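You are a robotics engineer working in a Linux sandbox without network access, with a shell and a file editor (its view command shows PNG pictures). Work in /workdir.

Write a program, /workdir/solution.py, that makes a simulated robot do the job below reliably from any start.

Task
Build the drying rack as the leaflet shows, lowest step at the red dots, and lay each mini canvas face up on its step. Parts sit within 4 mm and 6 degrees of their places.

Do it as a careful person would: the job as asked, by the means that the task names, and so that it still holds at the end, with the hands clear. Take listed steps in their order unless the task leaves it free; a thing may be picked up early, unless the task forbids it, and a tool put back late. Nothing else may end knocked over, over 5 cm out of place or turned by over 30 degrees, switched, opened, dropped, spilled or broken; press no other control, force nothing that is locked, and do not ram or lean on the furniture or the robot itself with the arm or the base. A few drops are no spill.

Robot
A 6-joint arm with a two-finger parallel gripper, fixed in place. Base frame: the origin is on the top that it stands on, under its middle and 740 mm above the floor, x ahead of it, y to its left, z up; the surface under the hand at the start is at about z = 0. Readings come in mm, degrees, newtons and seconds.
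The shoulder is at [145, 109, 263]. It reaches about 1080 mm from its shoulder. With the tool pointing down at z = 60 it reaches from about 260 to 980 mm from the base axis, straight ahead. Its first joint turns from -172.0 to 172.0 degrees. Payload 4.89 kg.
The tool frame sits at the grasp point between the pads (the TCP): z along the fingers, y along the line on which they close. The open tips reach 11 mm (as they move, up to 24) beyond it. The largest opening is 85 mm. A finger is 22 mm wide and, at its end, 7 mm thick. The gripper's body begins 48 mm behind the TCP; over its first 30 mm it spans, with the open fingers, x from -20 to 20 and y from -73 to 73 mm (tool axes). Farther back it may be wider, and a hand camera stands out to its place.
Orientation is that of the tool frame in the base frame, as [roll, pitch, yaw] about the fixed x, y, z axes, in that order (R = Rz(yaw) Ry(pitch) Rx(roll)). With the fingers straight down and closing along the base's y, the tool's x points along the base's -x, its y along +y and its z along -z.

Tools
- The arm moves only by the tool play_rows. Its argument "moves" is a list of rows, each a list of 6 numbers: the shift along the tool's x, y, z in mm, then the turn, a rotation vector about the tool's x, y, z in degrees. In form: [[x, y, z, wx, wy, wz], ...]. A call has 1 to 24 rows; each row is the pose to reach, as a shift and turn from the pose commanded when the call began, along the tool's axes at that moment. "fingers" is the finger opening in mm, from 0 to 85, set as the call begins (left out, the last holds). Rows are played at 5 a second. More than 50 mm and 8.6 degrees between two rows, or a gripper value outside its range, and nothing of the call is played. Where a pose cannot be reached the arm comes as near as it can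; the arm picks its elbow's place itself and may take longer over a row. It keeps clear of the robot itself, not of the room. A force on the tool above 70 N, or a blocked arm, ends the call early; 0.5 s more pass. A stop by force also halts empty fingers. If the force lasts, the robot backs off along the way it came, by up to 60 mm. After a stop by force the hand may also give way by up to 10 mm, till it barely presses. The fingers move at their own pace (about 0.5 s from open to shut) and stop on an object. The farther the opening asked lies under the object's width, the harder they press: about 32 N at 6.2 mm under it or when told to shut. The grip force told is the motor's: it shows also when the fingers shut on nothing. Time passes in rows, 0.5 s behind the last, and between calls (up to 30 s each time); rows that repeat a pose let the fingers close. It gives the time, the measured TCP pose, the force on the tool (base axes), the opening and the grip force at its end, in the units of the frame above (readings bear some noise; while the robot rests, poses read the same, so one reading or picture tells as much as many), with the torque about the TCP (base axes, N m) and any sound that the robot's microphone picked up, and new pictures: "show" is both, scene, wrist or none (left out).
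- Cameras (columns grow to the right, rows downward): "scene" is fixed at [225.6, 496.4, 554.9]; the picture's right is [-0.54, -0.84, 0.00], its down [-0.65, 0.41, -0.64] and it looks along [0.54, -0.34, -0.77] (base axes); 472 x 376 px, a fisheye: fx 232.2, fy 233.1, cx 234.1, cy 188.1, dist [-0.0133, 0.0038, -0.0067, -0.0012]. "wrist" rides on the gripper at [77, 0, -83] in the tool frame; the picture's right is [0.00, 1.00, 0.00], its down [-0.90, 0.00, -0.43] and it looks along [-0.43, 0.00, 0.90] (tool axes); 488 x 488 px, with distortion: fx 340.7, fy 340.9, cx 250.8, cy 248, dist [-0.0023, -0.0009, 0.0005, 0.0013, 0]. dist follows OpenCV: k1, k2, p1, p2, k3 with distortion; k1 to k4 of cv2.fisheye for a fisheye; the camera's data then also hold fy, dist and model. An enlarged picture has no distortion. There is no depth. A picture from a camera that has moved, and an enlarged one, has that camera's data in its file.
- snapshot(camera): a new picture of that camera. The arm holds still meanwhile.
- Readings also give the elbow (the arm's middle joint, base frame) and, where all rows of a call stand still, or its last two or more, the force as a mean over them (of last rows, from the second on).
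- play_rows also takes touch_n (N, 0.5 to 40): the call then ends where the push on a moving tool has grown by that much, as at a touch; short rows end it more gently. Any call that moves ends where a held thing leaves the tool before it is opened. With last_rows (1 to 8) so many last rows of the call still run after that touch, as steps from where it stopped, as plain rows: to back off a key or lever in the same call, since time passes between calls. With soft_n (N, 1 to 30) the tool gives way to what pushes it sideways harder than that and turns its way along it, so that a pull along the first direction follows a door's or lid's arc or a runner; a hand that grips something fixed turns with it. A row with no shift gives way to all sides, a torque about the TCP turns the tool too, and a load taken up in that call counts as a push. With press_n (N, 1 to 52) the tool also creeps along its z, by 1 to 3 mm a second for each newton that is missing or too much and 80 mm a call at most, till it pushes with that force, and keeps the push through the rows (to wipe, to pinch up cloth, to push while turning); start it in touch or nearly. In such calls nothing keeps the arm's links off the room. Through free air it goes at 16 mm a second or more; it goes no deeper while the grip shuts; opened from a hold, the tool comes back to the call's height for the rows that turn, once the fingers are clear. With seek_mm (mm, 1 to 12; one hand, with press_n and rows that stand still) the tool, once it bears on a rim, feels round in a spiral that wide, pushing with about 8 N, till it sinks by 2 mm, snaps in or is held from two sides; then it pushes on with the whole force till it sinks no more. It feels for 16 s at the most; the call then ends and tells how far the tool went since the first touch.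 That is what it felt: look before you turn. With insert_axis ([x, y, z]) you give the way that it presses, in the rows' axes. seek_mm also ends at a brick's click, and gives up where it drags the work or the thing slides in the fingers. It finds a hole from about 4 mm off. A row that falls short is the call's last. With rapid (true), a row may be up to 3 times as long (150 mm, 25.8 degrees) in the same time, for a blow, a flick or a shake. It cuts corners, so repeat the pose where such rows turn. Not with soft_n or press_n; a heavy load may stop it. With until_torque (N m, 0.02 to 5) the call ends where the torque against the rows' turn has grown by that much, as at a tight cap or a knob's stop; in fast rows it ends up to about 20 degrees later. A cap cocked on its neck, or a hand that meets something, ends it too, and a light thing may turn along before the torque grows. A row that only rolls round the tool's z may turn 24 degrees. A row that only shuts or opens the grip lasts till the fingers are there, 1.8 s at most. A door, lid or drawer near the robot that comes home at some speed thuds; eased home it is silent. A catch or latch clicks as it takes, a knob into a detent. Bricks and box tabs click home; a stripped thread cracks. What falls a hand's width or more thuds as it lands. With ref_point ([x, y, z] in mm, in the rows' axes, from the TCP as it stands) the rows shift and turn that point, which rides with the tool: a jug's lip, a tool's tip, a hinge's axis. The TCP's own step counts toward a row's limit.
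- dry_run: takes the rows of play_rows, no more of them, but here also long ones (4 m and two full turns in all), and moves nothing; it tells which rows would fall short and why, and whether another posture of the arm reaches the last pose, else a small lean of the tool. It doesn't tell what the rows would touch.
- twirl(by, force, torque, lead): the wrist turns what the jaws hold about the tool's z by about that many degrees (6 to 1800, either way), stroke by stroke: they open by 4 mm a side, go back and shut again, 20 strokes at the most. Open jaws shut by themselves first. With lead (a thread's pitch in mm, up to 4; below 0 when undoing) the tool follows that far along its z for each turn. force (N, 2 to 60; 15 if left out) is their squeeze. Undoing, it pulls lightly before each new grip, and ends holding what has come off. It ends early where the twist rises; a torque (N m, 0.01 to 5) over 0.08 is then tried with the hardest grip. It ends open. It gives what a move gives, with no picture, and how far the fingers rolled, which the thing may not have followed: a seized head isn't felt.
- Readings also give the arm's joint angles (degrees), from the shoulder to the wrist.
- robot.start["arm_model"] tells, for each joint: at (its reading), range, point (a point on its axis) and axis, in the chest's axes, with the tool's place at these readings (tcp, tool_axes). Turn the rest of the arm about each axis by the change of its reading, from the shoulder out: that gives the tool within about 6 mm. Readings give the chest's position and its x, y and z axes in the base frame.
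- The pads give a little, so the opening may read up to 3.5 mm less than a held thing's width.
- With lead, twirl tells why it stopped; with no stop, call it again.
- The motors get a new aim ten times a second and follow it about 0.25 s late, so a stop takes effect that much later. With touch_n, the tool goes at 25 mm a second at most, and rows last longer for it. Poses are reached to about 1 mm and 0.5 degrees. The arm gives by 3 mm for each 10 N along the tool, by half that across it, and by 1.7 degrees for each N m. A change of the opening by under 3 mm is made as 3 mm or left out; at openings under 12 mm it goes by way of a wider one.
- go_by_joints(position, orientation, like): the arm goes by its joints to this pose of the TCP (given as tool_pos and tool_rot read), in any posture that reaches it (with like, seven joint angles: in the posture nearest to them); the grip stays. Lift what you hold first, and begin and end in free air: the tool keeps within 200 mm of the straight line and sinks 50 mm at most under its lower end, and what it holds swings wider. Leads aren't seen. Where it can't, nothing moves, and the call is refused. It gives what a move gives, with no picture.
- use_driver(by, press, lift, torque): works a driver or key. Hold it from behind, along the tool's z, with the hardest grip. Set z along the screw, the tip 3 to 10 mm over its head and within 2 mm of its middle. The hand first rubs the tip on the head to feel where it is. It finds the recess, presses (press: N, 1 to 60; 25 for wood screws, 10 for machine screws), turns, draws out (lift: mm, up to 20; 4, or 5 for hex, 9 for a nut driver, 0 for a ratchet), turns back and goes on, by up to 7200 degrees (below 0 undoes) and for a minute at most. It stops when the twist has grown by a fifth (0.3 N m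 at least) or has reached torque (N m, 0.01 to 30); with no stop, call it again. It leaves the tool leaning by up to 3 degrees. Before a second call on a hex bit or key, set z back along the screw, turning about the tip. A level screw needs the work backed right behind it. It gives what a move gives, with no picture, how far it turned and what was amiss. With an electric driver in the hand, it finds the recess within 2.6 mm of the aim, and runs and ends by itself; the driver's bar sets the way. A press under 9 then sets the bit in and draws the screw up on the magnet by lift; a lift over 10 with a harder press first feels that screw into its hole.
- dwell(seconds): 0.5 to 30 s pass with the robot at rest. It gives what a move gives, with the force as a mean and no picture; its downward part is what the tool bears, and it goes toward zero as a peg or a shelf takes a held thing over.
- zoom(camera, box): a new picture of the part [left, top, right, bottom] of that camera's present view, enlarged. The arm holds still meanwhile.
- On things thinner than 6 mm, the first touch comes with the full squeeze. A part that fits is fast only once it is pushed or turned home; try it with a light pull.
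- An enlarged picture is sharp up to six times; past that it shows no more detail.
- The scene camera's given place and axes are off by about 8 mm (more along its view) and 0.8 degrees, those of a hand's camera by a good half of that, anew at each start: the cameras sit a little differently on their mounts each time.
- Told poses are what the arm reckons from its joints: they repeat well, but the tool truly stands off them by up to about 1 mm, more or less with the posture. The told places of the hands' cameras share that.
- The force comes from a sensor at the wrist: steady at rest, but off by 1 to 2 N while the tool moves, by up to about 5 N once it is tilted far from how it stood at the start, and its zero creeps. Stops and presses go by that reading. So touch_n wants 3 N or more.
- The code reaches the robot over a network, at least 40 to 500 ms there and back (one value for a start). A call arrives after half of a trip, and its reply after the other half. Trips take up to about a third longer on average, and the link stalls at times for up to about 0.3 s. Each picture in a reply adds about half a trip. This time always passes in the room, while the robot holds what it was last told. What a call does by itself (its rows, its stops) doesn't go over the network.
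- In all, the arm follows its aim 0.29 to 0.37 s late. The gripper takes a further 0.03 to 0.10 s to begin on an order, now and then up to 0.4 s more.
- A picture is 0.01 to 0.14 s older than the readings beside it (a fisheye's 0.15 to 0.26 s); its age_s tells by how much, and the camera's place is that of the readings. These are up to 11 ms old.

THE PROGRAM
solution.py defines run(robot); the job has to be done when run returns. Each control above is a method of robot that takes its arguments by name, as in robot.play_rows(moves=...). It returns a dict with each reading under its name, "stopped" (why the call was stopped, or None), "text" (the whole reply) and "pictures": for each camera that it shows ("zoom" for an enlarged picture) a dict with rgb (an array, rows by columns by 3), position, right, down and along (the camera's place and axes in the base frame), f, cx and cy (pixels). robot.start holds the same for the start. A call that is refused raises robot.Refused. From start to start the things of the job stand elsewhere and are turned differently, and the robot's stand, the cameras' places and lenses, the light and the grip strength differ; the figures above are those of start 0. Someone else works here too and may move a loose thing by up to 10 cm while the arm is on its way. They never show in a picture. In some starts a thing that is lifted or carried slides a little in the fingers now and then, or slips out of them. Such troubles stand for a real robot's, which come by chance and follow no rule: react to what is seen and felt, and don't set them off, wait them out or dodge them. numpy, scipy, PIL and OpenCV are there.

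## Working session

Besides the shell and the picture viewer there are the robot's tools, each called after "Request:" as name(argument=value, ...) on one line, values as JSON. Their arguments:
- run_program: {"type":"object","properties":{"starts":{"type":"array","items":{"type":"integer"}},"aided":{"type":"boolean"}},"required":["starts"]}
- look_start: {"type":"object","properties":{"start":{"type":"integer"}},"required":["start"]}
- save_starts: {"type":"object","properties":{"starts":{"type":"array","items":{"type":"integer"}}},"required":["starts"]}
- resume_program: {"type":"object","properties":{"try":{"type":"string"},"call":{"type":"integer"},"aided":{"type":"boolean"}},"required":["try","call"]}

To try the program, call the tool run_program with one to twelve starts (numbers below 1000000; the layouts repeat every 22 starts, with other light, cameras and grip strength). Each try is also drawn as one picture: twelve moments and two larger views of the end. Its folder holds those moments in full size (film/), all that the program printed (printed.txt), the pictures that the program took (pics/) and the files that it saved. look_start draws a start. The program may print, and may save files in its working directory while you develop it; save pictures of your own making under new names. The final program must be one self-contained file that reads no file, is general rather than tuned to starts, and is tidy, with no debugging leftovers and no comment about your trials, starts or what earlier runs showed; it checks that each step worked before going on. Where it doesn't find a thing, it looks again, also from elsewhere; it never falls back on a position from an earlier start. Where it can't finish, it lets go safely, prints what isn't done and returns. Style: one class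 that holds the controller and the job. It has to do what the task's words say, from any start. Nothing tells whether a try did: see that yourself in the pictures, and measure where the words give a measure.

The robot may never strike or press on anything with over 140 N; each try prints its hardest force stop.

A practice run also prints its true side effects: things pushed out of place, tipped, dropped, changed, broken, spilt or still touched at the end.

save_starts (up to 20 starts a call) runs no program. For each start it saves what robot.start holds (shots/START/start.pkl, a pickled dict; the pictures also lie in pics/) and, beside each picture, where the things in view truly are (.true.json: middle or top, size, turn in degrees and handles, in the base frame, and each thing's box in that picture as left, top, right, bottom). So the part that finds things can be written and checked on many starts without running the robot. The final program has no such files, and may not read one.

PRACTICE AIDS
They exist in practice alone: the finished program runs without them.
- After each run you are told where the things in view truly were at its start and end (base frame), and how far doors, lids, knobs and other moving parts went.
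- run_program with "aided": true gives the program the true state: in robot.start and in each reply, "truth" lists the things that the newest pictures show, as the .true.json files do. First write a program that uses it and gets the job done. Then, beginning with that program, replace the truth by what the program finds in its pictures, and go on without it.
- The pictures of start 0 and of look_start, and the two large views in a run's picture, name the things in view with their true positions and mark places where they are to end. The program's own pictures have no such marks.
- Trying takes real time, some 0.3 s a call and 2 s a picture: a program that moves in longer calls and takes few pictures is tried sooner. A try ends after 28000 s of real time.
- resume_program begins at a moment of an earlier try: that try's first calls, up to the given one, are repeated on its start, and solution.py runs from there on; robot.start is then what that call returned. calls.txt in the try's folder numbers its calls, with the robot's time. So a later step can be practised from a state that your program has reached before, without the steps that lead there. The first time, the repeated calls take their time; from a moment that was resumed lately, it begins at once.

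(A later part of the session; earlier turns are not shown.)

```bash
cd /workdir; sed -n 1,360p dev/p5_job.py
```

```text
# ---------------------------------------------------------------- the controller and the job

ZOOM = [70, 15, 420, 365]
SURVEY = ((-68, 55), (-60, 0), (-20, 0), (20, 0), (60, 0), (72, -45))
BASE_VIEWS = ((0, 400, (0, 0), 0), (75, 400, (0, 0), 0), (-75, 400, (0, 0), 0),
              (0, 340, (20, 0), 80), (0, 340, (-20, 0), -80), (0, 340, (0, 20), 0))
TWO_SIDES, OTHER_SIDES = ((-12, -10), (12, 10)), ((20, -20), (-20, 10))
ALL_SIDES = ((-30, -10), (0, -40), (30, -10), (0, 30))
VIEW_TURNS = np.array(list(product(range(-40, 41, 10), range(-50, 31, 10), range(-180, 180, 30))))
BETWEEN_PADS = (1, 0, 1, 0, 1, 0)
LINK_RADII = (55, 55, 55, 45, 45, 45)
HAND_MARKS = ((0, 0, 0), (0, 0, -240), (80, 0, -96))
WELL_PLACED, STILL_PLACED = 2.4, 3.4
MOST_TRIES, LONGEST_SLIDE = 14, 46


class Trouble(Exception):
    """Something did not go as planned."""


class NoWay(Trouble):
    """The arm has no clear way to a pose."""


class NoGrip(Trouble):
    """There is no room for the hand at a part."""


class Unseen(Trouble):
    """A part cannot be found."""


def backed(poses, distance):
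    """Tool poses drawn back in the plane of the fingers, as steeply upward as it allows."""
    poses, across = np.array(poses), poses[..., :3, 1]
    poses[..., :3, 3] += distance * unit(UP - across * across[..., 2:])
    return poses


def misfit(kind, pose, goal):
    """How far a part's gauge points are from where they should be."""
    return min(norm(apply(pose - goal @ twin, kind.gauge), axis=1).max() for _, twin in kind.twins)


class Job:
    """The arm's controller and the job that it does."""

    def __init__(self, robot):
        self.robot, self.readings = robot, {}
        self.note(robot.start)
        self.aim = self.tool
        self.hub = np.add(robot.start["chest position"], robot.start["arm_model"]["point"][0])
        self.mount = inv(self.tool) @ camera_pose(robot.start["pictures"]["wrist"])
        self.cast, self.table, self.bare, self.base = 0.0, None, None, None
        self.walls, self.things, self.shunned = [], [], []
        self.held, self.hints, self.shaken, self.doubts = None, {}, False, 0
        self.steps = leaflet_steps()
        self.random = np.random.default_rng(0)

    # ------------------------------------------------------------ moving

    def note(self, reply):
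        self.readings.update(reply)
        self.tool = shift(*self.readings["tool_pos"])
        self.tool[:3, :3] = Rotation.from_euler("xyz", self.readings["tool_rot"], degrees=True).as_matrix()
        self.gap = float(np.clip(self.readings["finger_gap"], 0, 85))

    def play(self, poses, **options):
        """Moves through the poses and tells whether nothing stopped the arm."""
        start, stopped = self.aim, None
        for first in range(0, len(poses), 24):
            part = np.array(poses[first:first + 24])
            self.note(self.robot.play_rows(moves=untwist(inv(self.aim) @ part).tolist(), **options))
            self.aim, stopped = part[-1], self.readings["stopped"]
            if stopped:
                break
        if not stopped and apart(self.aim, self.tool)[0] > 1.5:
            self.note(self.robot.play_rows(moves=[[0] * 6] * 2))
        if stopped or apart(self.aim, self.tool)[0] > 1.5 or apart(self.aim, start)[0] > 100:
            self.aim = self.tool
        if self.held and self.gap < self.held.gaps[1] - 4.5:
            lost, self.held = self.held, None
            self.hints[lost.kind.name], self.shaken = (self.tool @ lost.grip)[:3, 3], True
            raise Trouble(f"the {lost.kind.name} slipped out")
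        return not stopped

    def move(self, goal, step=34.0):
        if not self.play(line(self.aim, goal, step)):
            raise Trouble(self.readings["stopped"])

    def feel(self, goal, force=5):
        """Moves slowly until something is touched and tells how far is left to go."""
        untouched = self.play(line(self.aim, goal, 1.6), touch_n=force)
        left = apart(self.tool, goal)[0]
        if untouched and left > 3:
            self.shunned.append(shift(z=40) @ goal)
        return left

    def fingers(self, opening):
        self.play([self.aim] * 3, fingers=opening)

    def room(self, poses, gaps=None, skip=None):
        """For tool poses, the margins to the robot itself and to everything around it: those of the hand
        as it is, with its load, or else those of the bare hand as it shuts from one gap to another."""
        load = np.zeros((0, 3))
        if self.held and not gaps:
            load = apply(self.held.grip, self.held.kind.edges(500 * UP).mean(1)[::2])
        own, links = posture(poses, self.hub, load)
        centres, radii = hand_spheres(*(gaps or (self.gap, self.gap)))
        points = np.concatenate([apply(poses, np.vstack([centres, load])), links], -2)
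        free = points[..., 2]
        for corner, inward in self.walls:
            free = np.minimum(free, (points[..., :2] - corner) @ inward)
        free = np.minimum(free, to_things(points, self.others(skip)))
        return np.array([own, (free - np.r_[radii, np.zeros(len(load)), LINK_RADII]).min(-1)])

    def shun(self, poses):
        """An extra cost for tool poses like those to which no way was found."""
        marks = apply(poses, HAND_MARKS)
        return sum(200 * np.exp(-(norm(marks - apply(pose, HAND_MARKS), axis=-1).max(-1) / 60) ** 2) for pose in self.shunned)

    def routes(self, goal):
        """Ways out, up, round and down to a pose, the short ones first; a load is drawn in before it is swung round."""
        ends = np.array([self.aim, goal])
        places = np.array([about_hub(end, self.hub) for end in ends])
        heights = {tuple(np.maximum(places[:, 2], height)) for height in (110, 150, 190, 230, 270, 320, 380, 450, 520)}
        drawn_in = min(places[1, 1] - places[0, 1], 0) if self.held else 0
        outward = list(product({0, 70, 150, -80, -170, drawn_in}, (0, 70, 150, -80, -170), [0]))
        outward += [(out, last, out) for out, last in product((70, 150), (0, 70))]
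        for height, out, long_way in sorted(product(heights, outward, (False, True)), key=lambda way: (
                sum(way[0]) + np.abs(np.subtract(way[1], (drawn_in, 0, 0))).sum() + 250 * way[2])):
            aside = moved_to(ends[0], places[0] + [0, out[2], 0], self.hub)
            up, over = moved_to(ends, np.c_[places[:, 0], places[:, 1] + out[:2], height], self.hub)
            legs = (line(ends[0], aside), line(aside, up), sweep(up, over, self.hub, long_way), line(over, goal))
            yield np.concatenate([leg for leg in legs if max(apart(leg[0], leg[-1])) > 1e-3] + [[goal]])

    def reachable(self, path):
        rows = untwist(inv(self.aim) @ path[np.linspace(0, len(path) - 1, min(len(path), 24)).round().astype(int)])
        for before, turned in zip(rows[:, 3:], rows[1:, 3:]):
            if norm(turned - before) > 180:
                turned -= 360 * unit(turned)
        try:
            return "would fall short" not in self.robot.dry_run(moves=rows.tolist())["text"]
        except self.robot.Refused:
            return False

    def clear_routes(self, goal):
        """The ways to a pose that keep well clear of everything, and after them those that nearly do."""
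        ends = np.array([self.aim, goal])
        at_ends = self.room(ends)
        wanted = np.array([[15], [35 if self.held else 25]])

        def shortfall(path, most=wanted):
            away = norm(path[:, :3, 3] - ends[:, None, :3, 3], axis=-1)
            needed = np.minimum((at_ends[..., None] - 2 + [[[0.05]], [[0.15]]] * away).min(1), most)
            return (np.maximum(needed - self.room(path), 0) * [[2], [1]]).sum(0)

        tight = []
        for path in self.routes(goal):
            lack = norm(shortfall(path))
            if lack:
                tight.append((lack, path))
            else:
                yield path
        for rank, (_, path) in enumerate(sorted(tight, key=itemgetter(0))[:12]):
            path = bent(path, shortfall, self.random) if rank < 3 else path
            if not shortfall(path, wanted / 4).any():
                yield path

    def travel(self, goal):
        path = next((path for path in islice(self.clear_routes(goal), 16) if self.reachable(path)), None)
        if path is None:
            self.shunned.append(goal)
            raise NoWay("there is no clear way")
        if not self.play(path):
            raise Trouble(self.readings["stopped"])

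    # ------------------------------------------------------------ looking

    def look(self, zoom=False):
        reply = self.robot.zoom(camera="wrist", box=ZOOM) if zoom else self.robot.snapshot(camera="wrist")
        self.note(reply)
        view = make_view(reply["pictures"]["zoom" if zoom else "wrist"], self.tool, self.mount, self.gap)
        view.colours = colours(view, self.cast)
        return view

    def look_at(self, target, distance, tilt=(0, 0), spin=0):
        """An enlarged view of a point, tilted and spun about as asked."""
        azimuth = about_hub(shift(*target), self.hub)[0]
        zeros = np.zeros((len(VIEW_TURNS), 5))
        cameras = (shift(*target) @ turn("z", azimuth) @ twist(np.c_[zeros[:, :3], VIEW_TURNS[:, :2], zeros[:, 0]])
                   @ twist(np.c_[zeros, VIEW_TURNS[:, 2]]) @ DOWN @ turn("z", 90) @ shift(z=-distance) @ turn("x", -10))
        poses = cameras @ inv(self.mount)
        costs = norm(VIEW_TURNS[:, :2] - tilt, axis=1) + abs((VIEW_TURNS[:, 2] - spin + 180) % 360 - 180) / 4
        costs += 3 * np.maximum([[25], [45]] - self.room(poses), 0).sum(0)
        sight = apply(self.mount, np.outer((0.35, 0.55, 0.75), distance * UP))
        costs += np.maximum(10 - posture(poses, self.hub, sight)[0], 0)
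        for _ in range(5):
            with suppress(NoWay):
                self.travel(poses[np.argmin(costs + self.shun(poses))])
                return self.look(zoom=True)
        raise NoWay("the place cannot be looked at")

    def look_round(self, target, distance, tilts=TWO_SIDES):
        return [self.look_at(target, distance, tilt) for tilt in tilts]

    def survey(self, offset=0):
        """Views of the whole table from high up."""
        views = []
        for azimuth, spin in SURVEY[::1 if about_hub(self.aim, self.hub)[0] < 0 else -1]:
            for nearer in (0, 6, 12):
                with suppress(NoWay):
                    self.travel(shift(*self.hub[:2]) @ turn("z", azimuth + offset - nearer * np.sign(azimuth))
                                @ shift(360, 0, 600) @ turn("y", 3) @ DOWN @ turn("z", spin))
                    views.append(self.look())
                    break
        if not views:
            raise NoWay("the table cannot be looked over")
        return views

    def others(self, skip):
        return [thing for thing in self.things if thing is not skip]

    def solids(self, skip=None):
        return [(thing.pose, box) for thing in self.others(skip) for box in thing.kind.boxes]

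    def find_rack(self, views):
        """Finds the table, the leaflet and the base, and measures the camera's place on the hand by the base."""
        self.cast = colour_cast(views)
        for view in views:
            view.colours = colours(view, self.cast)
        self.table, self.bare = table_top(views)
        self.walls = [(a, unit(b - a)[::-1] * [-1, 1]) for a, b in zip(self.table, np.roll(self.table, -1, 0))
                      if norm(b - a) > 300 and to_segment(self.hub[:2], a, b) > 300]
        self.things = [SimpleNamespace(kind=STAND, pose=np.eye(4))]
        bases = [pose for pose, score in search(views, BASE.marks, 0, self.table, self.solids(), 1, 2) if score > 0.9]
        if not bases:
            raise Trouble("the base is not to be seen")
        base = SimpleNamespace(kind=BASE, pose=bases[0])
        self.things.append(base)
        for foot, _ in search(views, LEAFLET.marks, 0, self.table, self.solids(), 1, 3):
            sheet, _ = fit(views, LEAFLET, foot @ LEAFLET_SHEET, (25, 25, 0, 0, 0, 5), frame=foot)
            self.things.append(SimpleNamespace(kind=LEAFLET, pose=sheet))
        close = [self.look_at(apply(base.pose, [(0, aside, BASE_TOP)])[0], distance, tilt, spin)
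                 for aside, distance, tilt, spin in BASE_VIEWS]
        rim = apply(base.pose, BASE.edges(UP).mean(1))
        far = [view for view in views if sample(view.free, project(view, rim)).mean() > 0.7]
        mount, pose, quality = calibrate(close + far, self.mount, base.pose)
        dots = [share(close, "red", apply(pose @ turn("z", spin), BASE.marks[-1][2])) for spin in (0, 180)]
        if quality < 0.5 or abs(dots[0] - dots[1]) < 0.2:
            raise Trouble("the base or its red dots cannot be made out")
        self.mount, self.base = mount, base
        base.pose = pose @ turn("z", 180 * np.argmax(dots))
        for view in views:
            view.camera = view.tool @ mount

    def loose(self, kind):
        """The known parts of a kind that are not in their places."""
        return [thing for thing in self.things
                if thing.kind is kind and not any(step.thing is thing for step in self.steps)]

    def missing(self, kind):
        return sum(step.kind is kind and not step.thing for step in self.steps) - len(self.loose(kind))

    def forget(self, thing):
        self.things = self.others(thing)

    def mislay(self, thing):
        """Forgets a part, but for the place where to look for it first."""
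        self.forget(thing)
        self.hints[thing.kind.name] = thing.pose[:3, 3]

    def candidates(self, views, kind, count):
        found = [one for height in kind.heights for one in search(views, kind.marks, height, self.table, self.solids(), count)]
        return sorted(found, key=lambda one: -one[1])

    def level_fits(self, views, kind, centre):
        """Poses and qualities of the parts of a kind that may stand near a point as they usually do."""
        return [fit(views, kind, guess, (12, 8, 0, 0, 0, 4), self.solids())
                for guess, score in self.candidates(views, kind, self.missing(kind) + 2)
                if score > 0.45 and norm(guess[:2, 3] - centre[:2]) < 130]

    def adopt(self, views, kind, fits):
        """Notes as many of the good fits as parts of the kind are missing."""
        for pose, quality in sorted(fits, key=itemgetter(1), reverse=True):
            known = [apart(thing.pose, pose)[0] for thing in self.things if thing.kind is kind]
            if quality > 0.4 and self.missing(kind) > 0 and min(known, default=99) > 15:
                self.things.append(SimpleNamespace(kind=kind, pose=self.right_way(views, kind, pose)))

    def inspect(self, kind, centre):
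        views = self.look_round([*centre[:2], kind.boxes[0][5] + kind.heights[0]], 340)
        self.adopt(views, kind, self.level_fits(views, kind, centre))

    def recover(self, kind, far_views):
        """Finds a missing part, however it lies, from views that show it from afar."""
        count = self.missing(kind)
        for rough in hunt([evidence(view, kind, self.things) for view in far_views], kind, self.table, 120)[:3]:
            centre = apply(rough, skin(kind)[0]).mean(0)
            views = self.look_round(centre, 350, ALL_SIDES)
            clues = [evidence(view, kind, self.things) for view in views]
            fits = [free_fit(views, kind, self.right_way(views, kind, guess), self.things)
                    for guess in hunt(clues, kind, self.table, 12)[:3]]
            fits += [(pose, quality + 0.06) for pose, quality in self.level_fits(views, kind, centre)]
            fits = [(self.right_way(views, kind, pose), quality) for pose, quality in fits]
            self.adopt(views, kind, sorted((one for one in fits if plausible(clues, kind, one[0])), key=itemgetter(1))[-1:])
            if self.missing(kind) < count:
                return

    def right_way(self, views, kind, pose):
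        """Of the poses in which a part has the same outline, the one that its colours speak for, or the most upright."""
        def likeness(cost, one):
            solids = [(one, box) for box in kind.boxes] + self.solids()
            return 0.01 * one[2, 2] - cost + sum(weight * share(views, colour, apply(one, points), solids, 0.15)
                                                 for weight, colour, points in kind.tells)

        return max(((cost, pose @ flip) for cost, flip in kind.flips), key=lambda way: likeness(*way))[1]

    def find(self, kind, views):
        """Inspects the likeliest places in the survey's views until no part of the kind is missing."""
        places = [pose[:3, 3] for pose, _ in self.candidates(views, kind, self.missing(kind) + 2)]
        for _ in range(3):
            if self.missing(kind) <= 0 or not places:
                return
            group = [place for place in places[:len(kind.heights) * self.missing(kind)] if norm(place - places[0]) < 200]
            centre = np.mean(group, 0) if len(group) > 2 else places[0]
            self.inspect(kind, centre)
            places = [place for place in places if norm(place - centre) > 100]

    def nearest_loose(self, kind):
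        """A part of the kind to take next; a missing one is sought where it was last seen, and then everywhere."""
        hint = self.hints.pop(kind.name, None)
        if self.missing(kind) > 0 and hint is not None:
            self.recover(kind, self.look_round([*hint[:2], 40], 450))
        if not self.loose(kind):
            views = self.survey(self.random.uniform(-6, 6))
            self.recover(kind, views)
            self.find(kind, views)
        if not self.loose(kind):
            raise Unseen(f"no {kind.name} is to be seen")
        return min(self.loose(kind), key=lambda thing: apart(thing.pose, self.base.pose)[0])

    def check_base(self, views):
        """Follows the base if it has been moved."""
        base, solids = self.base, self.solids(self.base)
        pose, quality = fit(views, BASE, base.pose, (4, 4, 0, 0, 0, 1.5), solids)
        if quality < 0.4:
            pose, quality = max((fit(views, BASE, base.pose @ shift(x, y), (30, 30, 0, 0, 0, 15), solids)
                                 for x, y in product((0, -60, 60), repeat=2)), key=itemgetter(1))
        if quality > 0.45 and misfit(TRAY, pose, base.pose) > 1.2:
            base.pose = pose

    def sighting(self, step, views):
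        """The pose of a step's part if the views show it at or near its place."""
        kind, solids = step.kind, self.solids()
        usual = np.minimum(kind.play, (2, 2, 0.7, 0.5, 0.4, 1))
        pose, quality = refit(views, kind, self.base.pose @ step.place, usual, kind.play, solids)
        _, colour, points = kind.marks[0]
        if quality + 0.5 * share(views, colour, apply(pose, points), solids) > 0.64:
```

```bash
cd /workdir; sed -n 360,710p dev/p5_job.py
```

```text
        if quality + 0.5 * share(views, colour, apply(pose, points), solids) > 0.64:
            return self.right_way(views, kind, further_along(views, kind, pose, solids))
        return None

    def review(self, steps, tolerance=STILL_PLACED):
        """Checks that the parts of these steps are in their places, and reopens the steps where two looks deny it."""
        centre = apply(self.base.pose, [(0, 0, 90)])[0]
        views = self.look_round(centre, 340)
        self.check_base(views)
        for step in steps:
            thing, goal = step.thing, self.base.pose @ step.place
            self.forget(thing)
            pose = self.sighting(step, views)
            if (pose is None or misfit(step.kind, pose, goal) > tolerance) and len(views) == len(TWO_SIDES):
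                self.things.append(thing)
                views = views + self.look_round(centre, 310, OTHER_SIDES)
                self.forget(thing)
                pose = self.sighting(step, views)
            if pose is None:
                step.thing, self.hints[step.kind.name] = None, goal[:3, 3]
            else:
                thing.pose = pose
                self.things.append(thing)
                step.thing = thing if misfit(step.kind, pose, goal) < tolerance else None

    # ------------------------------------------------------------ handling

    def grip_costs(self, thing, poses, taking=False, least=-0.5):
        """For poses of a part, how awkward each of its grips is there; infinite where the hand has not the least room."""
        kind = thing.kind
        tools = np.array(poses)[:, None] @ np.array([grip.take if taking else grip.hold for grip in kind.grips])
        costs = np.full(tools.shape[:2], np.inf)
        for gaps in {grip.gaps for grip in kind.grips}:
            usable = [grip.gaps == gaps for grip in kind.grips] & (tools[..., 2, 2] < -0.3) & (abs(tools[..., 2, 1]) < 0.8)
            usable[usable] = (self.room(tools[usable], gaps, thing) > [[1], [least]]).all(0)
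            way = np.array([backed(tools[usable], distance) for distance in (0, kind.hover, kind.hover + 30)]
                           + [shift(z=kind.lift + height) @ tools[usable] for height in (0, 80)])
            own, free = self.room(way, gaps, thing)
            awkward = (3 * np.maximum(18 - own[:-1].min(0), 0) + 6 * np.maximum(5 - free[:-1].min(0), 0)
                       + 2 * np.clip(20 - free[-1], 0, 30) + self.shun(way[2]))
            costs[usable] = np.where((own[:-1].min(0) > 1) & (free[:-1].min(0) > least), awkward, np.inf)
        return costs

    def comes_free(self, thing, grip):
        """Whether a part can be raised in a grip without taking others along."""
        tool = thing.pose @ grip.take
        way = np.array([backed(tool, distance) for distance in range(10, 130, 6)]) @ inv(tool) @ thing.pose
        loose = [other for other in self.others(thing) if other.kind is RAIL or other.kind in CANVASES]
        return to_things(apply(way, skin(thing.kind)[0]), loose).min() > -4

    def plan(self, thing, goal, chance):
        """The best grip for taking a part towards a goal, the pose to leave it in, and whether that is the goal;
        where no grip serves at both ends, the part is set down on the table on its way, once or twice."""
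        kind = thing.kind
        plain = np.array([grip.cost for grip in kind.grips]) + chance * self.random.random(len(kind.grips))
        for least in (-0.5, -3):
            here = self.grip_costs(thing, [thing.pose], True, least)[0]
            here[[k for k in np.flatnonzero(np.isfinite(here)) if not self.comes_free(thing, kind.grips[k])]] = np.inf
            if np.isfinite(here).any():
                break
        else:
            raise NoGrip(f"the {kind.name} cannot be gripped")
        poses = [goal @ twin for _, twin in kind.twins]
        onward = plain + self.grip_costs(thing, poses) + [[cost] for cost, _ in kind.twins]
        for stops in range(3):
            if np.isfinite(here + onward).any():
                pose, grip = np.unravel_index((here + onward).argmin(), onward.shape)
                return kind.grips[grip], poses[pose], stops == 0
            if stops == 0:
                poses, effort = self.free_spots(thing)
                between = self.grip_costs(thing, poses)
            onward = plain + between + (effort + (between + onward.min(0)).min(1))[:, None]
        raise NoGrip(f"the {kind.name} cannot be brought to its place")

    def free_spots(self, thing):
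        """Poses on the bare table, within easy reach, in which a part can be set down, and their costs."""
        places = np.array([shift(*self.hub[:2]) @ turn("z", azimuth) @ shift(radius)
                           for azimuth, radius in product(range(-90, 91, 4), range(340, 701, 20))])
        points = places[:, :3, 3]
        free = np.minimum(sample(self.bare, (points[:, 1::-1] - CORNER[::-1]) / CELL), to_things(points, self.others(thing)))
        costs = norm(points - thing.pose[:3, 3], axis=1) / 30 + np.maximum(150 - free, 0)
        poses, efforts = [], []
        for _ in range(3):
            best = costs.argmin()
            for spin, (k, rest) in product(range(0, 360, 30), enumerate(thing.kind.rests)):
                poses.append(places[best] @ turn("z", spin) @ rest)
                ends = apply(poses[-1], thing.kind.edges(500 * UP).mean(1))
                margin = sample(self.bare, (ends[:, 1::-1] - CORNER[::-1]) / CELL).min()
                efforts.append(costs[best] + 10 * max(25 - margin, 0) + 60 * (k > 0))
            costs[norm(points - points[best], axis=1) < 90] = np.inf
        return poses, np.array(efforts)

    def feel_grip(self, swing=0.5):
        """Looks how the held part sits between the fingers, in which it may well have swung by so many
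        degrees, and tells whether that is known; where the light is poor time and again, the last hold is trusted."""
        held, views = self.held, [self.look()]
        pads = self.tool @ shift(z=tip_reach(self.gap) - 6)
        guess, slid = self.tool @ held.grip, (held.kind.slides[0], 1.2, held.kind.slides[1], 0.3, 12, 0.6)
        pose, quality = refit(views, held.kind, guess, (1.5, 1.2, 1.2, 0.2, swing, 0.6), slid, frame=self.tool)
        if quality < 0.42:
            swung = max((fit(views, held.kind, pads @ turn("y", angle) @ inv(pads) @ guess, slid, frame=pads)
                         for angle in (-80, -60, -40, -20, 20, 40, 60, 80)), key=itemgetter(1))
            pose, quality = swung if swung[1] > max(quality + 0.1, 0.42) else (pose, quality)
        if quality > 0.35:
            held.grip = twist(untwist(inv(self.tool) @ pose @ inv(held.grip)) * BETWEEN_PADS) @ held.grip
            return True
        self.doubts += 1
        return self.doubts > 4

    def hand_fits(self, goal):
        """Whether there is room for the hand when the part, as it sits in the fingers now, is at a goal."""
        tool = goal @ inv(self.held.grip)
        return tool[2, 2] < -0.3 and (self.room(np.array([tool, backed(tool, 40)]), self.held.gaps) > -2).all()

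    def pick(self, thing, grip):
        """Takes a part, once a look from just above shows that it is still there."""
        kind, (opening, width) = thing.kind, grip.gaps
        self.fingers(opening)
        self.travel(backed(thing.pose @ grip.take, kind.hover + 30))
        self.move(backed(thing.pose @ grip.take, kind.hover), 8)
        views, solids = [self.look()], self.solids(thing)
        pose, quality = fit(views, kind, thing.pose, (2.7, 2.7, 0, 0, 0, 1.5), solids, shift(*thing.pose[:3, 3]))
        there = quality > 0.35 and further_along(views, kind, pose, solids) is pose
        if there:
            thing.pose = pose
            self.move(backed(pose @ grip.take, kind.hover), 8)
        if there and self.feel(pose @ grip.take) < 1.5:
            self.fingers(width - 7)
            if abs(self.gap + 1.5 - width) < 3:
                self.forget(thing)
                self.held = SimpleNamespace(kind=kind, grip=inv(grip.hold), gaps=grip.gaps, taken=pose @ grip.take,
                                            origin=pose @ grip.take @ inv(grip.hold))
                self.move(backed(self.aim, kind.lift), 6)
                return
            self.fingers(opening)
        self.move(backed(self.aim, kind.hover + 30), 10)
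        self.mislay(thing)
        raise Trouble(f"the {kind.name} is not where it was")

    def seat(self, goal):
        """Lowers the held part until it bears, shifting it a little where it catches; tells whether it got down."""
        kind = self.held.kind
        for x, y in ((0, 0), (0, 0), (1.3, 0), (-1.3, 0), (0, 1.2), (0, -1.2)):
            if not self.hand_fits(goal):
                break
            tool = goal @ shift(x, y) @ inv(self.held.grip)
            if apart(self.aim, tool)[1] > 8:
                self.move(shift(z=kind.lift) @ tool, 8)
            self.move(shift(z=kind.entry) @ tool, 8)
            self.feel(shift(z=-5) @ tool)
            if -3.4 < self.tool[2, 3] - tool[2, 3] < kind.drop:
                return True
            self.move(shift(z=kind.lift) @ tool, 8)
            if not self.feel_grip(4):
                break
        return False

    def release(self):
        """Opens the fingers, draws the hand back and notes where the part was left."""
        held, self.held = self.held, None
        thing = SimpleNamespace(kind=held.kind, pose=self.tool @ held.grip)
        self.things.append(thing)
        self.fingers(held.gaps[0])
        self.move(backed(self.aim, held.kind.hover + 25), 10)
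        return thing

    def carry(self, thing, grip, goal):
        """Takes a part to a goal, watching how it sits in the fingers."""
        kind = thing.kind
        self.pick(thing, grip)
        if not self.feel_grip() or apart(inv(self.held.grip), grip.hold)[0] > kind.slack:
            raise Trouble(f"the {kind.name} slid in the fingers")
        self.travel(shift(z=kind.lift) @ goal @ inv(self.held.grip))
        if not self.feel_grip() or not self.seat(goal):
            self.shaken = True
            raise Trouble(f"the {kind.name} does not go down in its place")
        return self.release()

    def put_back(self):
        """Returns the held part to where it came from."""
        held = self.held
        if apart(self.aim, backed(held.taken, held.kind.lift))[0] > 10:
            with suppress(NoWay):
                self.travel(shift(z=80) @ self.aim)
            self.travel(shift(z=held.kind.lift + 70) @ held.taken)
        if self.feel_grip() and self.seat(held.origin):
            self.release()
        else:
            self.feel(shift(z=-3) @ held.taken)
            self.mislay(self.release())

    def let_go(self):
        """Puts a held part back or, failing that, down on what is under it."""
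        with suppress(Trouble):
            if self.held:
                self.put_back()
        with suppress(Trouble):
            if self.held:
                self.feel(shift(z=-self.aim[2, 3]) @ self.aim)
                self.mislay(self.release())

    # ------------------------------------------------------------ the job

    def exposed(self):
        """The steps that are done and whose parts nothing lies on."""
        return [step for step in self.steps if step.thing and not any(self.steps[k].thing for k in step.covers)]

    def next_step(self):
        """The first open step that is still worth a try and needs no step that is open."""
        blocked = set()
        for k, step in enumerate(self.steps):
            if not step.thing:
                if k not in blocked and step.tries < MOST_TRIES:
                    return step
                blocked.update(step.covers)
        return None

    def bring(self, thing, goal, chance):
        """Carries a part to a goal and returns it; where that takes a new grip, it is left on the way for now."""
        grip, place, final = self.plan(thing, goal, chance)
        thing = self.carry(thing, grip, place)
        if final:
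            return thing
        self.mislay(thing)
        return None

    def dig_out(self, thing, step):
        """Takes the rails and canvases near a fallen part back to where they lay, until it can follow them."""
        column = apply(np.array([shift(z=z) for z in range(0, 130, 6)]) @ thing.pose, skin(thing.kind)[0])
        while True:
            near = [(to_things(column, [other.thing]).min(), other) for other in self.exposed()
                    if other.kind is RAIL or other.kind in CANVASES]
            near = [other for distance, other in sorted(near, key=itemgetter(0)) if distance < 60]
            for other in near:
                with suppress(NoGrip):
                    plan = self.plan(other.thing, other.home, 0)
                    taken, other.thing = other.thing, None
                    self.carry(taken, *plan[:2])
                    break
            else:
                self.mislay(thing)
                raise NoGrip(f"the {thing.kind.name} cannot be gripped")
            with suppress(NoGrip):
                self.bring(thing, step.home, 0)
                return

    def do(self, step):
        """Brings a part to the step's place, or nearer to it; after a mishap the rack is looked over first."""
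        thing, goal = self.nearest_loose(step.kind), self.base.pose @ step.place
        if misfit(step.kind, thing.pose, goal) < WELL_PLACED:
            step.thing = thing
            return
        if self.shaken:
            clear = [other for other in self.exposed()
                     if to_things(apply(other.thing.pose, skin(other.kind)[0]), [thing]).min() > 35]
            self.shaken = len(clear) < len(self.exposed())
            self.review(clear)
            if self.next_step() is not step:
                return
        if step.home is None or thing.pose[2, 3] < 15 and thing.pose[2, 2] > 0.9995:
            step.home = thing.pose
        try:
            step.thing = self.bring(thing, goal, 8 * step.tries)
        except NoGrip:
            self.dig_out(thing, step)
        if step.thing:
            self.review([step], WELL_PLACED if step.tries < 3 else STILL_PLACED)

    def slide_needed(self):
        """How far the base has to slide back for the rack to be clear of the robot's own stand."""
        corners = np.vstack([apply(step.place, step.kind.edges(500 * UP).reshape(-1, 3)) for step in self.steps])
        for distance in range(LONGEST_SLIDE):
            if to_box(apply(self.base.pose @ shift(distance), corners), PLATE[:4] + (0, 300)).min() > 2:
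                return distance
        return LONGEST_SLIDE

    def slide_base(self, distance):
        """Pushes the base straight back with shut fingers at the inside of its rear rim."""
        tools = np.array([self.base.pose @ shift(88, 0, 31.5) @ turn("z", spin) @ DOWN @ shift(z=-tip_reach(0))
                          for spin in (90, -90)])
        tool = tools[np.argmax(np.minimum(self.room(shift(z=40) @ tools), 60).sum(0) - self.shun(tools))]
        back = self.base.pose[:3, 0]
        self.fingers(0)
        self.travel(shift(z=40) @ tool)
        self.move(shift(z=12) @ tool, 8)
        if self.feel(tool) < 1.5:
            self.feel(shift(*back * (distance + 13)) @ tool, 30)
            self.base.pose = self.base.pose @ shift(max(back @ (self.tool - tool)[:3, 3] - 10, 0))
            self.move(shift(*back * -6) @ self.aim, 3)
        self.move(shift(z=50) @ self.aim, 10)
        self.review([])

    def prepare(self):
        """Finds the base and the parts, from other places if the first look is not enough."""
        self.move(shift(z=max(380 - self.aim[2, 3], 0)) @ self.aim)
        for offset in (0, 6, -6):
            try:
                views = self.survey(offset)
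                self.find_rack(views)
                break
            except Trouble as trouble:
                print("Looking round:", trouble)
        else:
            raise Trouble("the base is not to be found")
        for kind in (SIDE, RAIL, TRAY, *CANVASES):
            with suppress(Trouble):
                self.find(kind, views)

    def make_room(self):
        start = self.base.pose
        for _ in range(3):
            distance = self.slide_needed()
            if distance:
                with suppress(Trouble):
                    self.slide_base(min(distance + 2, max(LONGEST_SLIDE - apart(start, self.base.pose)[0], 0)))

    def build(self):
        told = None
        while step := self.next_step():
            effort = 1
            try:
                self.do(step)
                if not self.next_step() or self.next_step().kind is CANVASES[0] and step.kind is RAIL:
                    self.review(self.exposed())
            except Trouble as trouble:
                if str(trouble) != told:
                    told = str(trouble)
                    print(f"Taking up the {step.kind.name} again: {told}")
                effort = {NoWay: 0.4, NoGrip: 4, Unseen: 3}.get(type(trouble), 1)
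                self.let_go()
            step.tries += effort

    def run(self):
        try:
            self.prepare()
            self.make_room()
            self.build()
        except (Trouble, self.robot.Refused) as trouble:
            print("Giving up:", trouble)
            self.let_go()
        undone = [step.kind.name for step in self.steps if not step.thing]
        print("Not in place: " + ", ".join(undone) if undone else "The rack is built and the canvases lie on it.")


def run(robot):
    Job(robot).run()
```

```bash
cd /workdir; cat dev/lib2.py; cat dev/hooks.py; cat dev/rep.py; cat dev/mk.py; cat dev/ed.py
```

```text
exec(open('/workdir/dev/rep.py').read().split("if __name__")[0])
def crop(v,items,centre,half,k=4):
    im=draw(v,items,k); c=(project(v,np.array([centre]))[0]*k).astype(int); h=half*k
    im=cv2.copyMakeBorder(im,h,h,h,h,0); return im[c[1]:c[1]+2*h,c[0]:c[0]+2*h]
KINDS=dict(KIND,base=BASE)
def job_at(L,i):
    """offline Job with the knowledge logged before entry i"""
    j=Job.__new__(Job); j.hub=np.array([60.,0,263]); j.steps=leaflet_steps(); j.random=np.random.default_rng(0); j.held=None; j.hints={}; j.shaken=False; j.doubts=0; j.shunned=[]
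    r=[e['x'] for e in L if e['f']=='find_rack'][-1]; j.table=r['table']; j.mount=r['mount']
    j.bare=(r['bare'] if 'bare' in r else table_top([view(L,n) for n in range(6)])[1]).astype(np.float32)
    j.walls=[(a, unit(b - a)[::-1] * [-1, 1]) for a, b in zip(j.table, np.roll(j.table, -1, 0)) if norm(b - a) > 300 and to_segment(j.hub[:2], a, b) > 300]
    th=[e['x']['things'] for e in L[:i] if e['f'] in('review','inspect','find_rack','do','recover') and isinstance(e['x'],dict) and 'things' in e['x']][-1]
    j.things=[SimpleNamespace(kind=KINDS.get(n) or (STAND if np.allclose(p,np.eye(4)) else LEAFLET),pose=p) for n,p,_ in th]
    j.base=[t for t in j.things if t.kind is BASE][0]
    e=[e for e in L[:i+1] if 'tool' in e][-1]; j.aim=j.tool=e['tool']; j.gap=e['gap']; j.cast=[e['x']['cast'] for e in L if e['f']=='look'][-1]
    for t,(n,p,placed) in zip(j.things,th):
        if placed: min((s for s in j.steps if s.kind is t.kind),key=lambda s:apart(j.base.pose@s.place,p)[0]).thing=t
    return j


# ---- practice hooks (not part of the final file)
import pickle, time, traceback
LOG = []
def _truth(job):
    return [(t['name'], t['centre'], t['yaw'], t['tilt'], t['foot_top_z']) for t in job.readings.get('truth') or []]
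def _wrap(name, show):
    inner = getattr(Job, name)
    def outer(self, *a, **k):
        t0 = time.process_time(); r = err = None
        try:
            r = inner(self, *a, **k); return r
        except Exception as e:
            err = repr(e); raise
        finally:
            try: extra = show(self, a, k, r)
            except Exception as e: extra = repr(e)
            LOG.append(dict(f=name, t=self.readings['time'], cpu=time.process_time() - t0, tool=self.tool.copy(), gap=self.gap, force=self.readings['ft_force'], stopped=self.readings['stopped'], err=err, x=extra, truth=_truth(self), calls=CALLS[0]))
    setattr(Job, name, outer)
CALLS = [0]; LAST = [0]; NV = [0]
def _view(s, a, k, r):
    r.n = NV[0]; NV[0] += 1
    return dict(n=r.n, png=cv2.imencode('.png', r.rgb.astype(np.uint8))[1], focal=r.focal, centre=r.centre, dist=r.dist, mount=s.mount, cast=s.cast)
_things = lambda s: [(getattr(t.kind, 'name', 'base' if t.kind is BASE else 'stand' if t.kind is STAND else 'leaflet'), t.pose.copy(), any(p.thing is t for p in s.steps)) for t in s.things]
_wrap('look', _view)
_wrap('play', lambda s, a, k, r: dict(n=len(a[0]), opt=k, goal=np.array(a[0][-1])))
_wrap('reachable', lambda s, a, k, r: r or dict(text=LAST[0]['text'][:260], goal=a[0][-1]))
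_wrap('travel', lambda s, a, k, r: None)
_wrap('find_rack', lambda s, a, k, r: dict(rack=s.base and s.base.pose, mount=s.mount, table=s.table, bare=s.bare.astype(np.uint8), things=_things(s)))
_wrap('inspect', lambda s, a, k, r: dict(kind=a[0].name, things=_things(s)))
_wrap('recover', lambda s, a, k, r: dict(kind=a[0].name, things=_things(s)))
_wrap('slide_base', lambda s, a, k, r: dict(d=a[0], rack=s.base.pose))
_wrap('review', lambda s, a, k, r: dict(things=_things(s)))
_wrap('plan', lambda s, a, k, r: dict(kind=a[0].kind.name, pose=a[0].pose, r=r and (r[0].take, r[1], r[2], r[0].gaps)))
_wrap('pick', lambda s, a, k, r: dict(kind=a[0].kind.name))
_wrap('feel_grip', lambda s, a, k, r: dict(kind=s.held.kind.name, grip=s.held.grip.copy()))
_wrap('seat', lambda s, a, k, r: dict(kind=s.held.kind.name, ok=r, left=(s.tool @ s.held.grip - a[0])[:3, 3]))
_wrap('release', lambda s, a, k, r: dict(kind=r.kind.name, pose=r.pose))
_wrap('do', lambda s, a, k, r: dict(kind=a[0].kind.name, ok=bool(a[0].thing), things=_things(s), hints=dict(s.hints)))
_fit = fit
def fit(views, shape, guess, spread, solids=(), frame=None):
    r = _fit(views, shape, guess, spread, solids, frame)
    LOG.append(dict(f='fit', kind=getattr(shape, 'name', 'other'), views=[v.n for v in views], guess=guess, spread=spread, solids=list(solids), frame=frame, pose=r[0], q=r[1]))
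    return r
_search = search
def search(views, marks, height, *a, **k):
    r = _search(views, marks, height, *a, **k)
    LOG.append(dict(f='search', views=[v.n for v in views], colour=marks[0][1], height=height, r=r)); return r
_hunt = hunt
def hunt(views, kind, *a):
    r = _hunt(views, kind, *a); LOG.append(dict(f='hunt', kind=kind.name, views=[v.view.n for v in views], r=r[:4])); return r
STATE = None; DROPS = []; SCRIPT = None
_travel = Job.travel
def _dropping(self, goal):
    """DROPS: [kind word, nth carry to skip, share of the way, offset] -> opens the fingers there"""
    d = next((d for d in DROPS if self.held and d[0] in self.held.kind.name), None)
    if not d: return _travel(self, goal)
    if apart(self.aim, goal)[0] < 85: return _travel(self, goal)
    DROPS.remove(d)
    if d[1] is None: return _travel(self, goal)
    path = next(p for p in self.clear_routes(goal) if self.reachable(p))
    self.play(path[:max(1, int(round(d[1] * len(path))))])
    if len(d) > 2:
        c = shift(*(self.tool @ self.held.grip)[:3, 3]); self.move(c @ twist(d[2]) @ inv(c) @ self.aim)
    self.robot.play_rows(moves=[[0] * 6] * 3, fingers=min(85, self.held.gaps[1] + 25)); self.fingers(0)
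Job.travel = _dropping
def _resume(robot):
    import base64, zlib
    st = pickle.loads(zlib.decompress(base64.b64decode(STATE))); CALLS[0] = st['calls']
    j = Job.__new__(Job); j.robot, j.readings = robot, dict(st['readings']); j.note(robot.start); j.aim = j.tool
    j.hub = np.array([60., 0, 263]); j.steps = leaflet_steps(); j.random = np.random.default_rng(0); j.held = None; j.shunned = []
    j.shaken, j.doubts = False, 0
    for k in ("mount", "cast", "table", "walls", "hints"): setattr(j, k, st[k])
    j.bare = st['bare'].astype(np.float32)
    kinds = dict({k.name: k for k in (TRAY, SIDE, RAIL, *CANVASES)}, base=BASE, leaflet=LEAFLET, stand=STAND)
    j.things = [SimpleNamespace(kind=kinds[n], pose=p) for n, p, _ in st['things']]
    j.base = [t for t in j.things if t.kind is BASE][0]
    for t, (n, p, placed) in zip(j.things, st['things']):
        if placed: min((s for s in j.steps if s.kind is t.kind), key=lambda s: apart(j.base.pose @ s.place, p)[0]).thing = t
    LOG.append(dict(f='find_rack', t=0, cpu=0, calls=0, err=None, tool=j.tool, gap=j.gap, truth=[], x=dict(rack=j.base.pose, mount=j.mount, table=j.table, bare=st['bare'], things=_things(j))))
    if SCRIPT: SCRIPT(j)
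    else:
        j.prepare = lambda: None
        if j.steps[0].thing: j.make_room = lambda: None
        j.run()
class _Count:
    def __init__(s, robot): s._r = robot
    def __getattr__(s, n):
        v = getattr(s._r, n)
        if n in ('start', 'Refused'): return v
        def call(**k):
            CALLS[0] += 1; LAST[0] = v(**k); return LAST[0]
        return call
RANDOM = None
def run(robot):
    if RANDOM: DROPS[:] = RANDOM(np.random.default_rng(int(abs(sum(robot.start['pictures']['scene']['position'])) * 1000)))
    if DROPS: print('drops', [(d[0], d[1] and round(d[1], 2)) for d in DROPS if d[1]])
    try:
        if STATE: _resume(_Count(robot))
        else: Job(_Count(robot)).run()
    except Exception: print(traceback.format_exc()[-900:])
    finally: pickle.dump(LOG, open('log.pkl', 'wb'))
import sys,glob,pickle,re
sys.path.insert(0,'/workdir'); from mont import mont
exec(''.join(open(f'/workdir/dev/{n}.py').read() for n in ('p1_geom','p2_parts','p3_vision','p4_search','p5_job')))
np.set_printoptions(precision=1,suppress=True,linewidth=220)
KIND={k.name:k for k in (TRAY,SIDE,RAIL,*CANVASES)}
KEY={'tray':'drip tray','side':'stepped side','rail':'wooden rail',**{c.name:c.shows[0]+' mini canvas' for c in CANVASES}}
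def log(run): return pickle.load(open(glob.glob(f'/workdir/runs/*{run}')[0]+'/log.pkl','rb'))
def tposes(e,name):
    out=[]
    for n,c,y,tilt,ft in e['truth']:
        if n==KEY[name]:
            out.append(shift(*c)@turn('z',y) if name=='rail' else shift(*c)@turn('z',y+180) if 'canvas' in n else shift(c[0],c[1],ft[0])@turn('z',y+90))
    return out
def terr(e,name,T):
    Ts=tposes(e,name)
    if not Ts: return '-'
    X=min((X@turn('z',f) for X in Ts for f in((0,180) if name in('rail','tray') else (0,))),key=lambda X:apart(X,T)[0]+20*norm(X[:3,0]-T[:3,0]))
    d=inv(X)@T; return '[%.1f %.1f %.1f p%.1f y%.1f]'%(*d[:3,3],-np.degrees(np.arcsin(d[2,0])),heading(d))
def view(L,n):
    e=[e for e in L if e['f']=='look' and isinstance(e['x'],dict) and e['x']['n']==n][0];x=e['x']
    m=[e['x']['mount'] for e in L if e['f']=='find_rack'][-1]
    v=make_view(dict(rgb=cv2.imdecode(x['png'],1),f=x['focal'][0],fy=x['focal'][1],cx=x['centre'][0],cy=x['centre'][1],dist=x['dist']),e['tool'],m,e['gap'])
    v.colours=colours(v,[e['x']['cast'] for e in L if e['f']=='look'][-1]); v.e=e; v.n=n; return v
def draw(v,items=(),k=2,solids=()):
    im=cv2.resize((v.rgb*(.5+.5*v.free[...,None])+(1-v.free[...,None])*[0,0,60]).clip(0,255).astype(np.uint8),None,fx=k,fy=k,interpolation=cv2.INTER_CUBIC)
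    for shape,pose,col in items:
        e=apply(pose,np.array(shape.edges(apply(inv(pose),[v.camera[:3,3]])[0]),float))
        ok=~hidden(e.mean(1),v.camera[:3,3],[*solids,*((pose,b) for b in shape.boxes)])
        for a,b in (project(v,e[ok])+.5)*k-.5:
            if min(a.min(),b.min())>-900: cv2.line(im,tuple((16*(a*.8+b*.2)).astype(int)),tuple((16*(b*.8+a*.2)).astype(int)),col,1,cv2.LINE_AA,4)
    return im
def detail(L,a=0,b=10**9):
    last=None
    for i,e in enumerate(L):
        f=e['f']
        if f=='look': last=e
        if not a<=i<b: continue
        if f=='fit':
            if e['kind']!='other' and tuple(e['spread'])!=(6,6,6,5,5,5): print(i,' fit',e['kind'],e['views'],'q%.2f'%e['q'],'moved',untwist(inv(e['guess'])@e['pose']),terr(last,e['kind'],e['pose']))
        elif f=='search': print(i,' search',e['colour'],e['views'][0],[round(s,2) for _,s in e['r']])
        elif f=='play':
            if e['stopped'] or 'touch_n' in e['x']['opt'] or 'fingers' in e['x']['opt']: print(i,' play',e['x']['opt'],'left',(e['tool']-e['x']['goal'])[:3,3],'gap',e['gap'],e['force'],(e['stopped'] or '')[:40],e['err'] or '')
        elif f=='reachable':
            if e['x'] is not True and L[i-1]['f']!='reachable': print(i,' short',e['x'] and e['x']['text'])
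        elif f=='plan' and e['x']['r']: print(i,'PLAN',e['x']['kind'],e['x']['r'][2],'grip',untwist(inv(DOWN)@e['x']['r'][0]),'to',untwist(e['x']['r'][1]),'cpu%.0f'%e['cpu'])
        elif f=='hunt': print(i,' hunt',e['views'],[apply(p,[(0,0,64*(e['kind']=='side'))])[0] for p in e['r']])
        elif f=='recover': print(i,'RECOVER cpu%.0f'%e['cpu'],e['err'] or '',[(apply(p,[(0,0,64*(n=='side'))])[0],'tilt %.0f yaw %.0f'%(np.degrees(np.arccos(p[2,2])),heading(p))) for n,p,pl in e['x']['things'] if n==e['x']['kind'] and not pl],'truth',[t[1:4] for t in e['truth'] if t[0]==KEY[e['x']['kind']]][:2])
        elif f in('seat','do','find_rack','inspect','slide_base') or e['err']: print(i,f.upper(),'t%.0f call %d cpu%.0f'%(e['t'],e['calls'],e['cpu']),e['err'] or '',*([e['x']['ok'],e['x']['left']] if f=='seat' and isinstance(e['x'],dict) else []))
BASES=[(310,67,0),(310,-133,0),(310,-333,0),(384,55,45),(313,125,45),(243,196,45),(267,-172,-45)]
def end_error(L):
    T=[e['truth'] for e in L if e.get('truth')][-1]; b=[t for t in T if t[0]=='oak base']
    if not b: return '?'
    R=shift(*b[0][1][:2])@turn('z',b[0][2]+90); worst=(0,''); n=0
    for st in leaflet_steps():
        c=apply(R@st.place,[(0,0,{'side':64,'tray':15}.get(st.kind.name,0))])[0]
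        d=[norm(c-t[1]) for t in T if t[0]==KEY[st.kind.name]]
        if d and (min(d)<25 or len(d)==sum(x.kind is st.kind for x in leaflet_steps())): n+=1; worst=max(worst,(round(min(d),1),st.kind.name))
    return 'END %d seen worst %.1f %s'%(n,*worst)
def brief(run):
    L=log(run); out=[]; s=''
    for i,e in enumerate(L):
        f=e['f']
        if f=='find_rack' and e['x']['rack'] is not None:
            r=e['x']['rack']; b=min(BASES,key=lambda b:norm(r[:2,3]-b[:2])); out.append('rack%s %s'%(b,untwist(inv(shift(*b[:2])@turn('z',b[2]))@r)[[0,1,2,5]]))
        elif f=='seat' and isinstance(e['x'],dict): s+=' z%.1f'%e['x']['left'][2]
        elif f=='feel_grip' and isinstance(e['x'],dict) and (L[i-1]['q']>L[i-2]['q']+.07 and apart(L[i-1]['guess'],L[i-1]['pose'])[0]>3 or max(L[i-2]['q'],L[i-1]['q'])<.4): s+=' (hand q%.2f/%.2f %s)'%(L[i-2]['q'],L[i-1]['q'],terr(e,e['x']['kind'],e['tool']@e['x']['grip']))
        elif f=='reachable' and e['x'] is not True: s+='!'
        elif f=='plan' and e['x']['r'] and not e['x']['r'][2]: s+=' staged'
        elif f=='recover': s+=' rec'
        elif f=='play' and 'touch_n' in e['x']['opt']: s+='.'
        elif f=='do':
            bad=e['err'] or not e['x']['ok']
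            s=re.sub('!!+',lambda m:'!%d'%len(m[0]),s); out.append(e['x']['kind'][:4]+s+(' <<%d %s>>'%(i,(e['err'] or 'open')[9:70]) if bad else '')); s=''
    out=[o for o in out[1:] if not re.fullmatch(r'\w{4}\.\. z-?[01]\.\d',o)]
    print(run,'t%.0f'%[e['t'] for e in L if 't' in e][-1],end_error(L),' | '.join(out))
if __name__=='__main__':
    if sys.argv[1]=='b':
        for d in sorted(glob.glob(f'/workdir/runs/{sys.argv[2]}*')): brief(d.split('/')[-1])
    else: detail(log(sys.argv[1]),*map(int,sys.argv[2:]))
"""mk.py RUN|- IDX 'extra code' : builds solution.py with hooks; with RUN, embeds the state after log entry IDX and prints the call"""
import subprocess,base64,zlib
exec(open('/workdir/dev/lib2.py').read())
subprocess.run('/workdir/dev/build.sh',check=True); out=open('/workdir/solution.py','a')
if sys.argv[1]!='-':
    L=log(sys.argv[1]); i=int(sys.argv[2]); j=job_at(L,i+1); e=L[i]
    name=lambda k:getattr(k,'name','base' if k is BASE else 'stand' if k is STAND else 'leaflet')
    st=dict(calls=e['calls'],mount=j.mount,cast=j.cast,table=j.table,walls=j.walls,bare=j.bare.astype(np.uint8),hints=e['x'].get('hints',{}),readings=dict(stopped=None,tool_pos=list(e['tool'][:3,3]),tool_rot=list(Rotation.from_matrix(e['tool'][:3,:3]).as_euler('xyz',True)),finger_gap=e['gap'],ft_force=[0,0,0],time=e['t']),
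        things=[(name(t.kind),t.pose,any(s.thing is t for s in j.steps)) for t in j.things])
    out.write('STATE = %r\n'%base64.b64encode(zlib.compress(pickle.dumps(st)))); print('resume at call',e['calls'],e['f'],e['x'].get('kind'))
if len(sys.argv)>3: out.write(sys.argv[3]+'\n')
import re
class F:
    def __init__(s,n): s.p='/workdir/dev/'+n+'.py'; s.s=open(s.p).read()
    def __enter__(s): return s
    def __exit__(s,t,*a):
        if t is None: open(s.p,'w').write(s.s)
    def rep(s,a,b):
        assert s.s.count(a)==1,(s.s.count(a),a); s.s=s.s.replace(a,b)
    def func(s,name,new):
        a=s.s.index(f'    def {name}('); m=re.search(r'\n\n(    def |    # ---|\ndef )',s.s[a:])
        s.s=s.s[:a]+new.strip('\n')+s.s[a+m.start():]
    def top(s,name,new):
        a=s.s.index(f'\ndef {name}(')+1; m=re.search(r'\n\n\n',s.s[a:]+'\n\n')
        s.s=s.s[:a]+new.strip('\n')+s.s[a+m.start():]
```

```bash
cd /workdir; ls runs/036_start49 | head; cat runs/036_start49/printed.txt | head -20; python3 dev/rep.py 036_start49 0 165 | cut -c1-220
```

```text
calls.txt
film
film.png
log.pkl
pics
printed.txt
solution.py
Taking up the tray again: the tray is not where it was
Taking up the side again: the side is not where it was
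Taking up the side again: the side slid in the fingers
Taking up the side again: the side is not where it was
Not in place: tray, side, side, rail, rail, rail, rail, rail, rail, green canvas, magenta canvas, violet canvas
25  search wood 0 [1.36]
26  search white 0 [0.71]
60 FIND_RACK t64 call 43 cpu3 
61  search bright 0 [0.99, 0.96, 0.83, 0.74]
70  search bright 12 [0.99, 0.93, 0.36, 0.33]
71  fit side [12, 13] q0.44 moved [ 3.5  2.3  0.  -0.   0.  -0.4] [-2.3 -9.0 0.0 p0.0 y-1.4]
72  fit side [12, 13] q0.49 moved [-0.6  1.8  0.  -0.  -0.   0.1] [-0.8 -8.0 0.0 p-0.0 y-0.9]
73 INSPECT t73 call 49 cpu1 
74  search walnut 0 [0.74, 0.74, 0.74, 0.74, 0.65, 0.65, 0.65, 0.64]
75  search walnut 0 [0.79, 0.76, 0.76, 0.76, 0.66, 0.66, 0.66, 0.64]
84  search walnut 14 [0.69, 0.69, 0.67, 0.66, 0.65, 0.64, 0.3, 0.13]
85  search walnut 14 [0.79, 0.76, 0.75, 0.69, 0.66, 0.66, 0.32, 0.15]
86  fit rail [14, 15] q0.41 moved [ 0.6 -3.8 -0.  -0.  -0.  -0.9] [6.0 2.2 -8.0 p-0.0 y-0.9]
87  fit rail [14, 15] q0.39 moved [-0.6  3.6  0.   0.  -0.  -1.3] [-8.0 -4.5 -8.0 p-0.0 y-1.3]
88  fit rail [14, 15] q0.44 moved [-2.7 -2.8 -0.  -0.  -0.  -1.1] [6.9 3.4 -8.0 p-0.0 y-1.1]
89  fit rail [14, 15] q0.41 moved [-4.2  1.   0.  -0.  -0.  -1.2] [5.4 7.2 0.0 p-0.0 y-1.2]
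90  fit rail [14, 15] q0.40 moved [ 0.8 -2.4  0.  -0.   0.  -1.5] [8.1 5.7 -8.0 p0.0 y-1.5]
91  fit rail [14, 15] q0.39 moved [-2.2  5.   0.  -0.  -0.  -1.3] [8.8 11.2 0.0 p-0.0 y-1.3]
92  fit rail [14, 15] q0.38 moved [-3.5  1.6  0.   0.   0.  -1.7] [6.1 7.8 0.0 p0.0 y-1.7]
93  fit rail [14, 15] q0.50 moved [ 3.7  1.  -0.   0.  -0.  -1.2] [4.8 6.8 -0.0 p-0.0 y-1.2]
94  fit rail [14, 15] q0.40 moved [-0.2  3.7  0.  -0.  -0.  -2.6] [10.8 9.9 -8.0 p-0.0 y-2.6]
95  fit rail [14, 15] q0.40 moved [-2.9 -1.   0.   0.  -0.  -1.8] [9.3 8.1 -8.0 p-0.0 y-1.8]
96  fit rail [14, 15] q0.43 moved [ 2.5  0.9 -0.  -0.   0.  -1.2] [3.6 6.7 -0.0 p0.0 y-1.2]
97  fit rail [14, 15] q0.43 moved [-4.9 -1.2  0.   0.  -0.  -1.3] [7.3 8.0 0.0 p-0.0 y-1.3]
98 INSPECT t83 call 55 cpu5 
99  search black 0 [0.92, 0.32, 0.3]
108  search black 16 [0.77, 0.24, 0.24]
109  fit tray [16, 17] q0.55 moved [ 0.7  1.7 -0.   0.   0.  -0.4] [8.6 3.7 -0.0 p0.0 y-1.4]
110 INSPECT t101 call 63 cpu1 
111  search green 0 [1.09, 0.09]
120  search green 18 [1.1, 0.12, 0.09]
121  fit green canvas [18, 19] q0.57 moved [ 0.7 -0.6  0.  -0.   0.  -5.8] [1.7 -7.6 -0.5 p0.0 y-0.8]
122 INSPECT t107 call 69 cpu1 
123  search magenta 0 [0.99, 0.24, 0.24]
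132  search magenta 20 [1.13]
133  fit magenta canvas [20, 21] q0.57 moved [ 7.8  1.3  0.   0.   0.  -1.2] [-2.8 7.6 -0.5 p0.0 y-1.2]
134 INSPECT t112 call 75 cpu1 
135  search violet 0 [1.09]
144  search violet 22 [1.14]
145  fit violet canvas [22, 23] q0.65 moved [ 3.2  2.3  0.  -0.  -0.   0.3] [-7.2 5.0 -0.5 p-0.0 y-1.7]
146 INSPECT t120 call 81 cpu1 
147 PLAN tray True grip [  0.    0.  -31.7   0.    0.    0. ] to [385.4  45.5  34.1  -0.   -0.   43.8] cpu1
148  play {'fingers': 42} left [ 0.4 -0.1 -0.1] gap 42.0 [-0.3, 0.0, 0.2]  
154  fit tray [24] q0.19 moved [-4.4 -0.7 -0.  -0.   0.   0.1] [4.2 3.1 -0.0 p0.0 y-1.3]
156 PICK t134 call 88 cpu0 Trouble('the tray is not where it was')
157 DO t134 call 88 cpu1 Trouble('the tray is not where it was')
```

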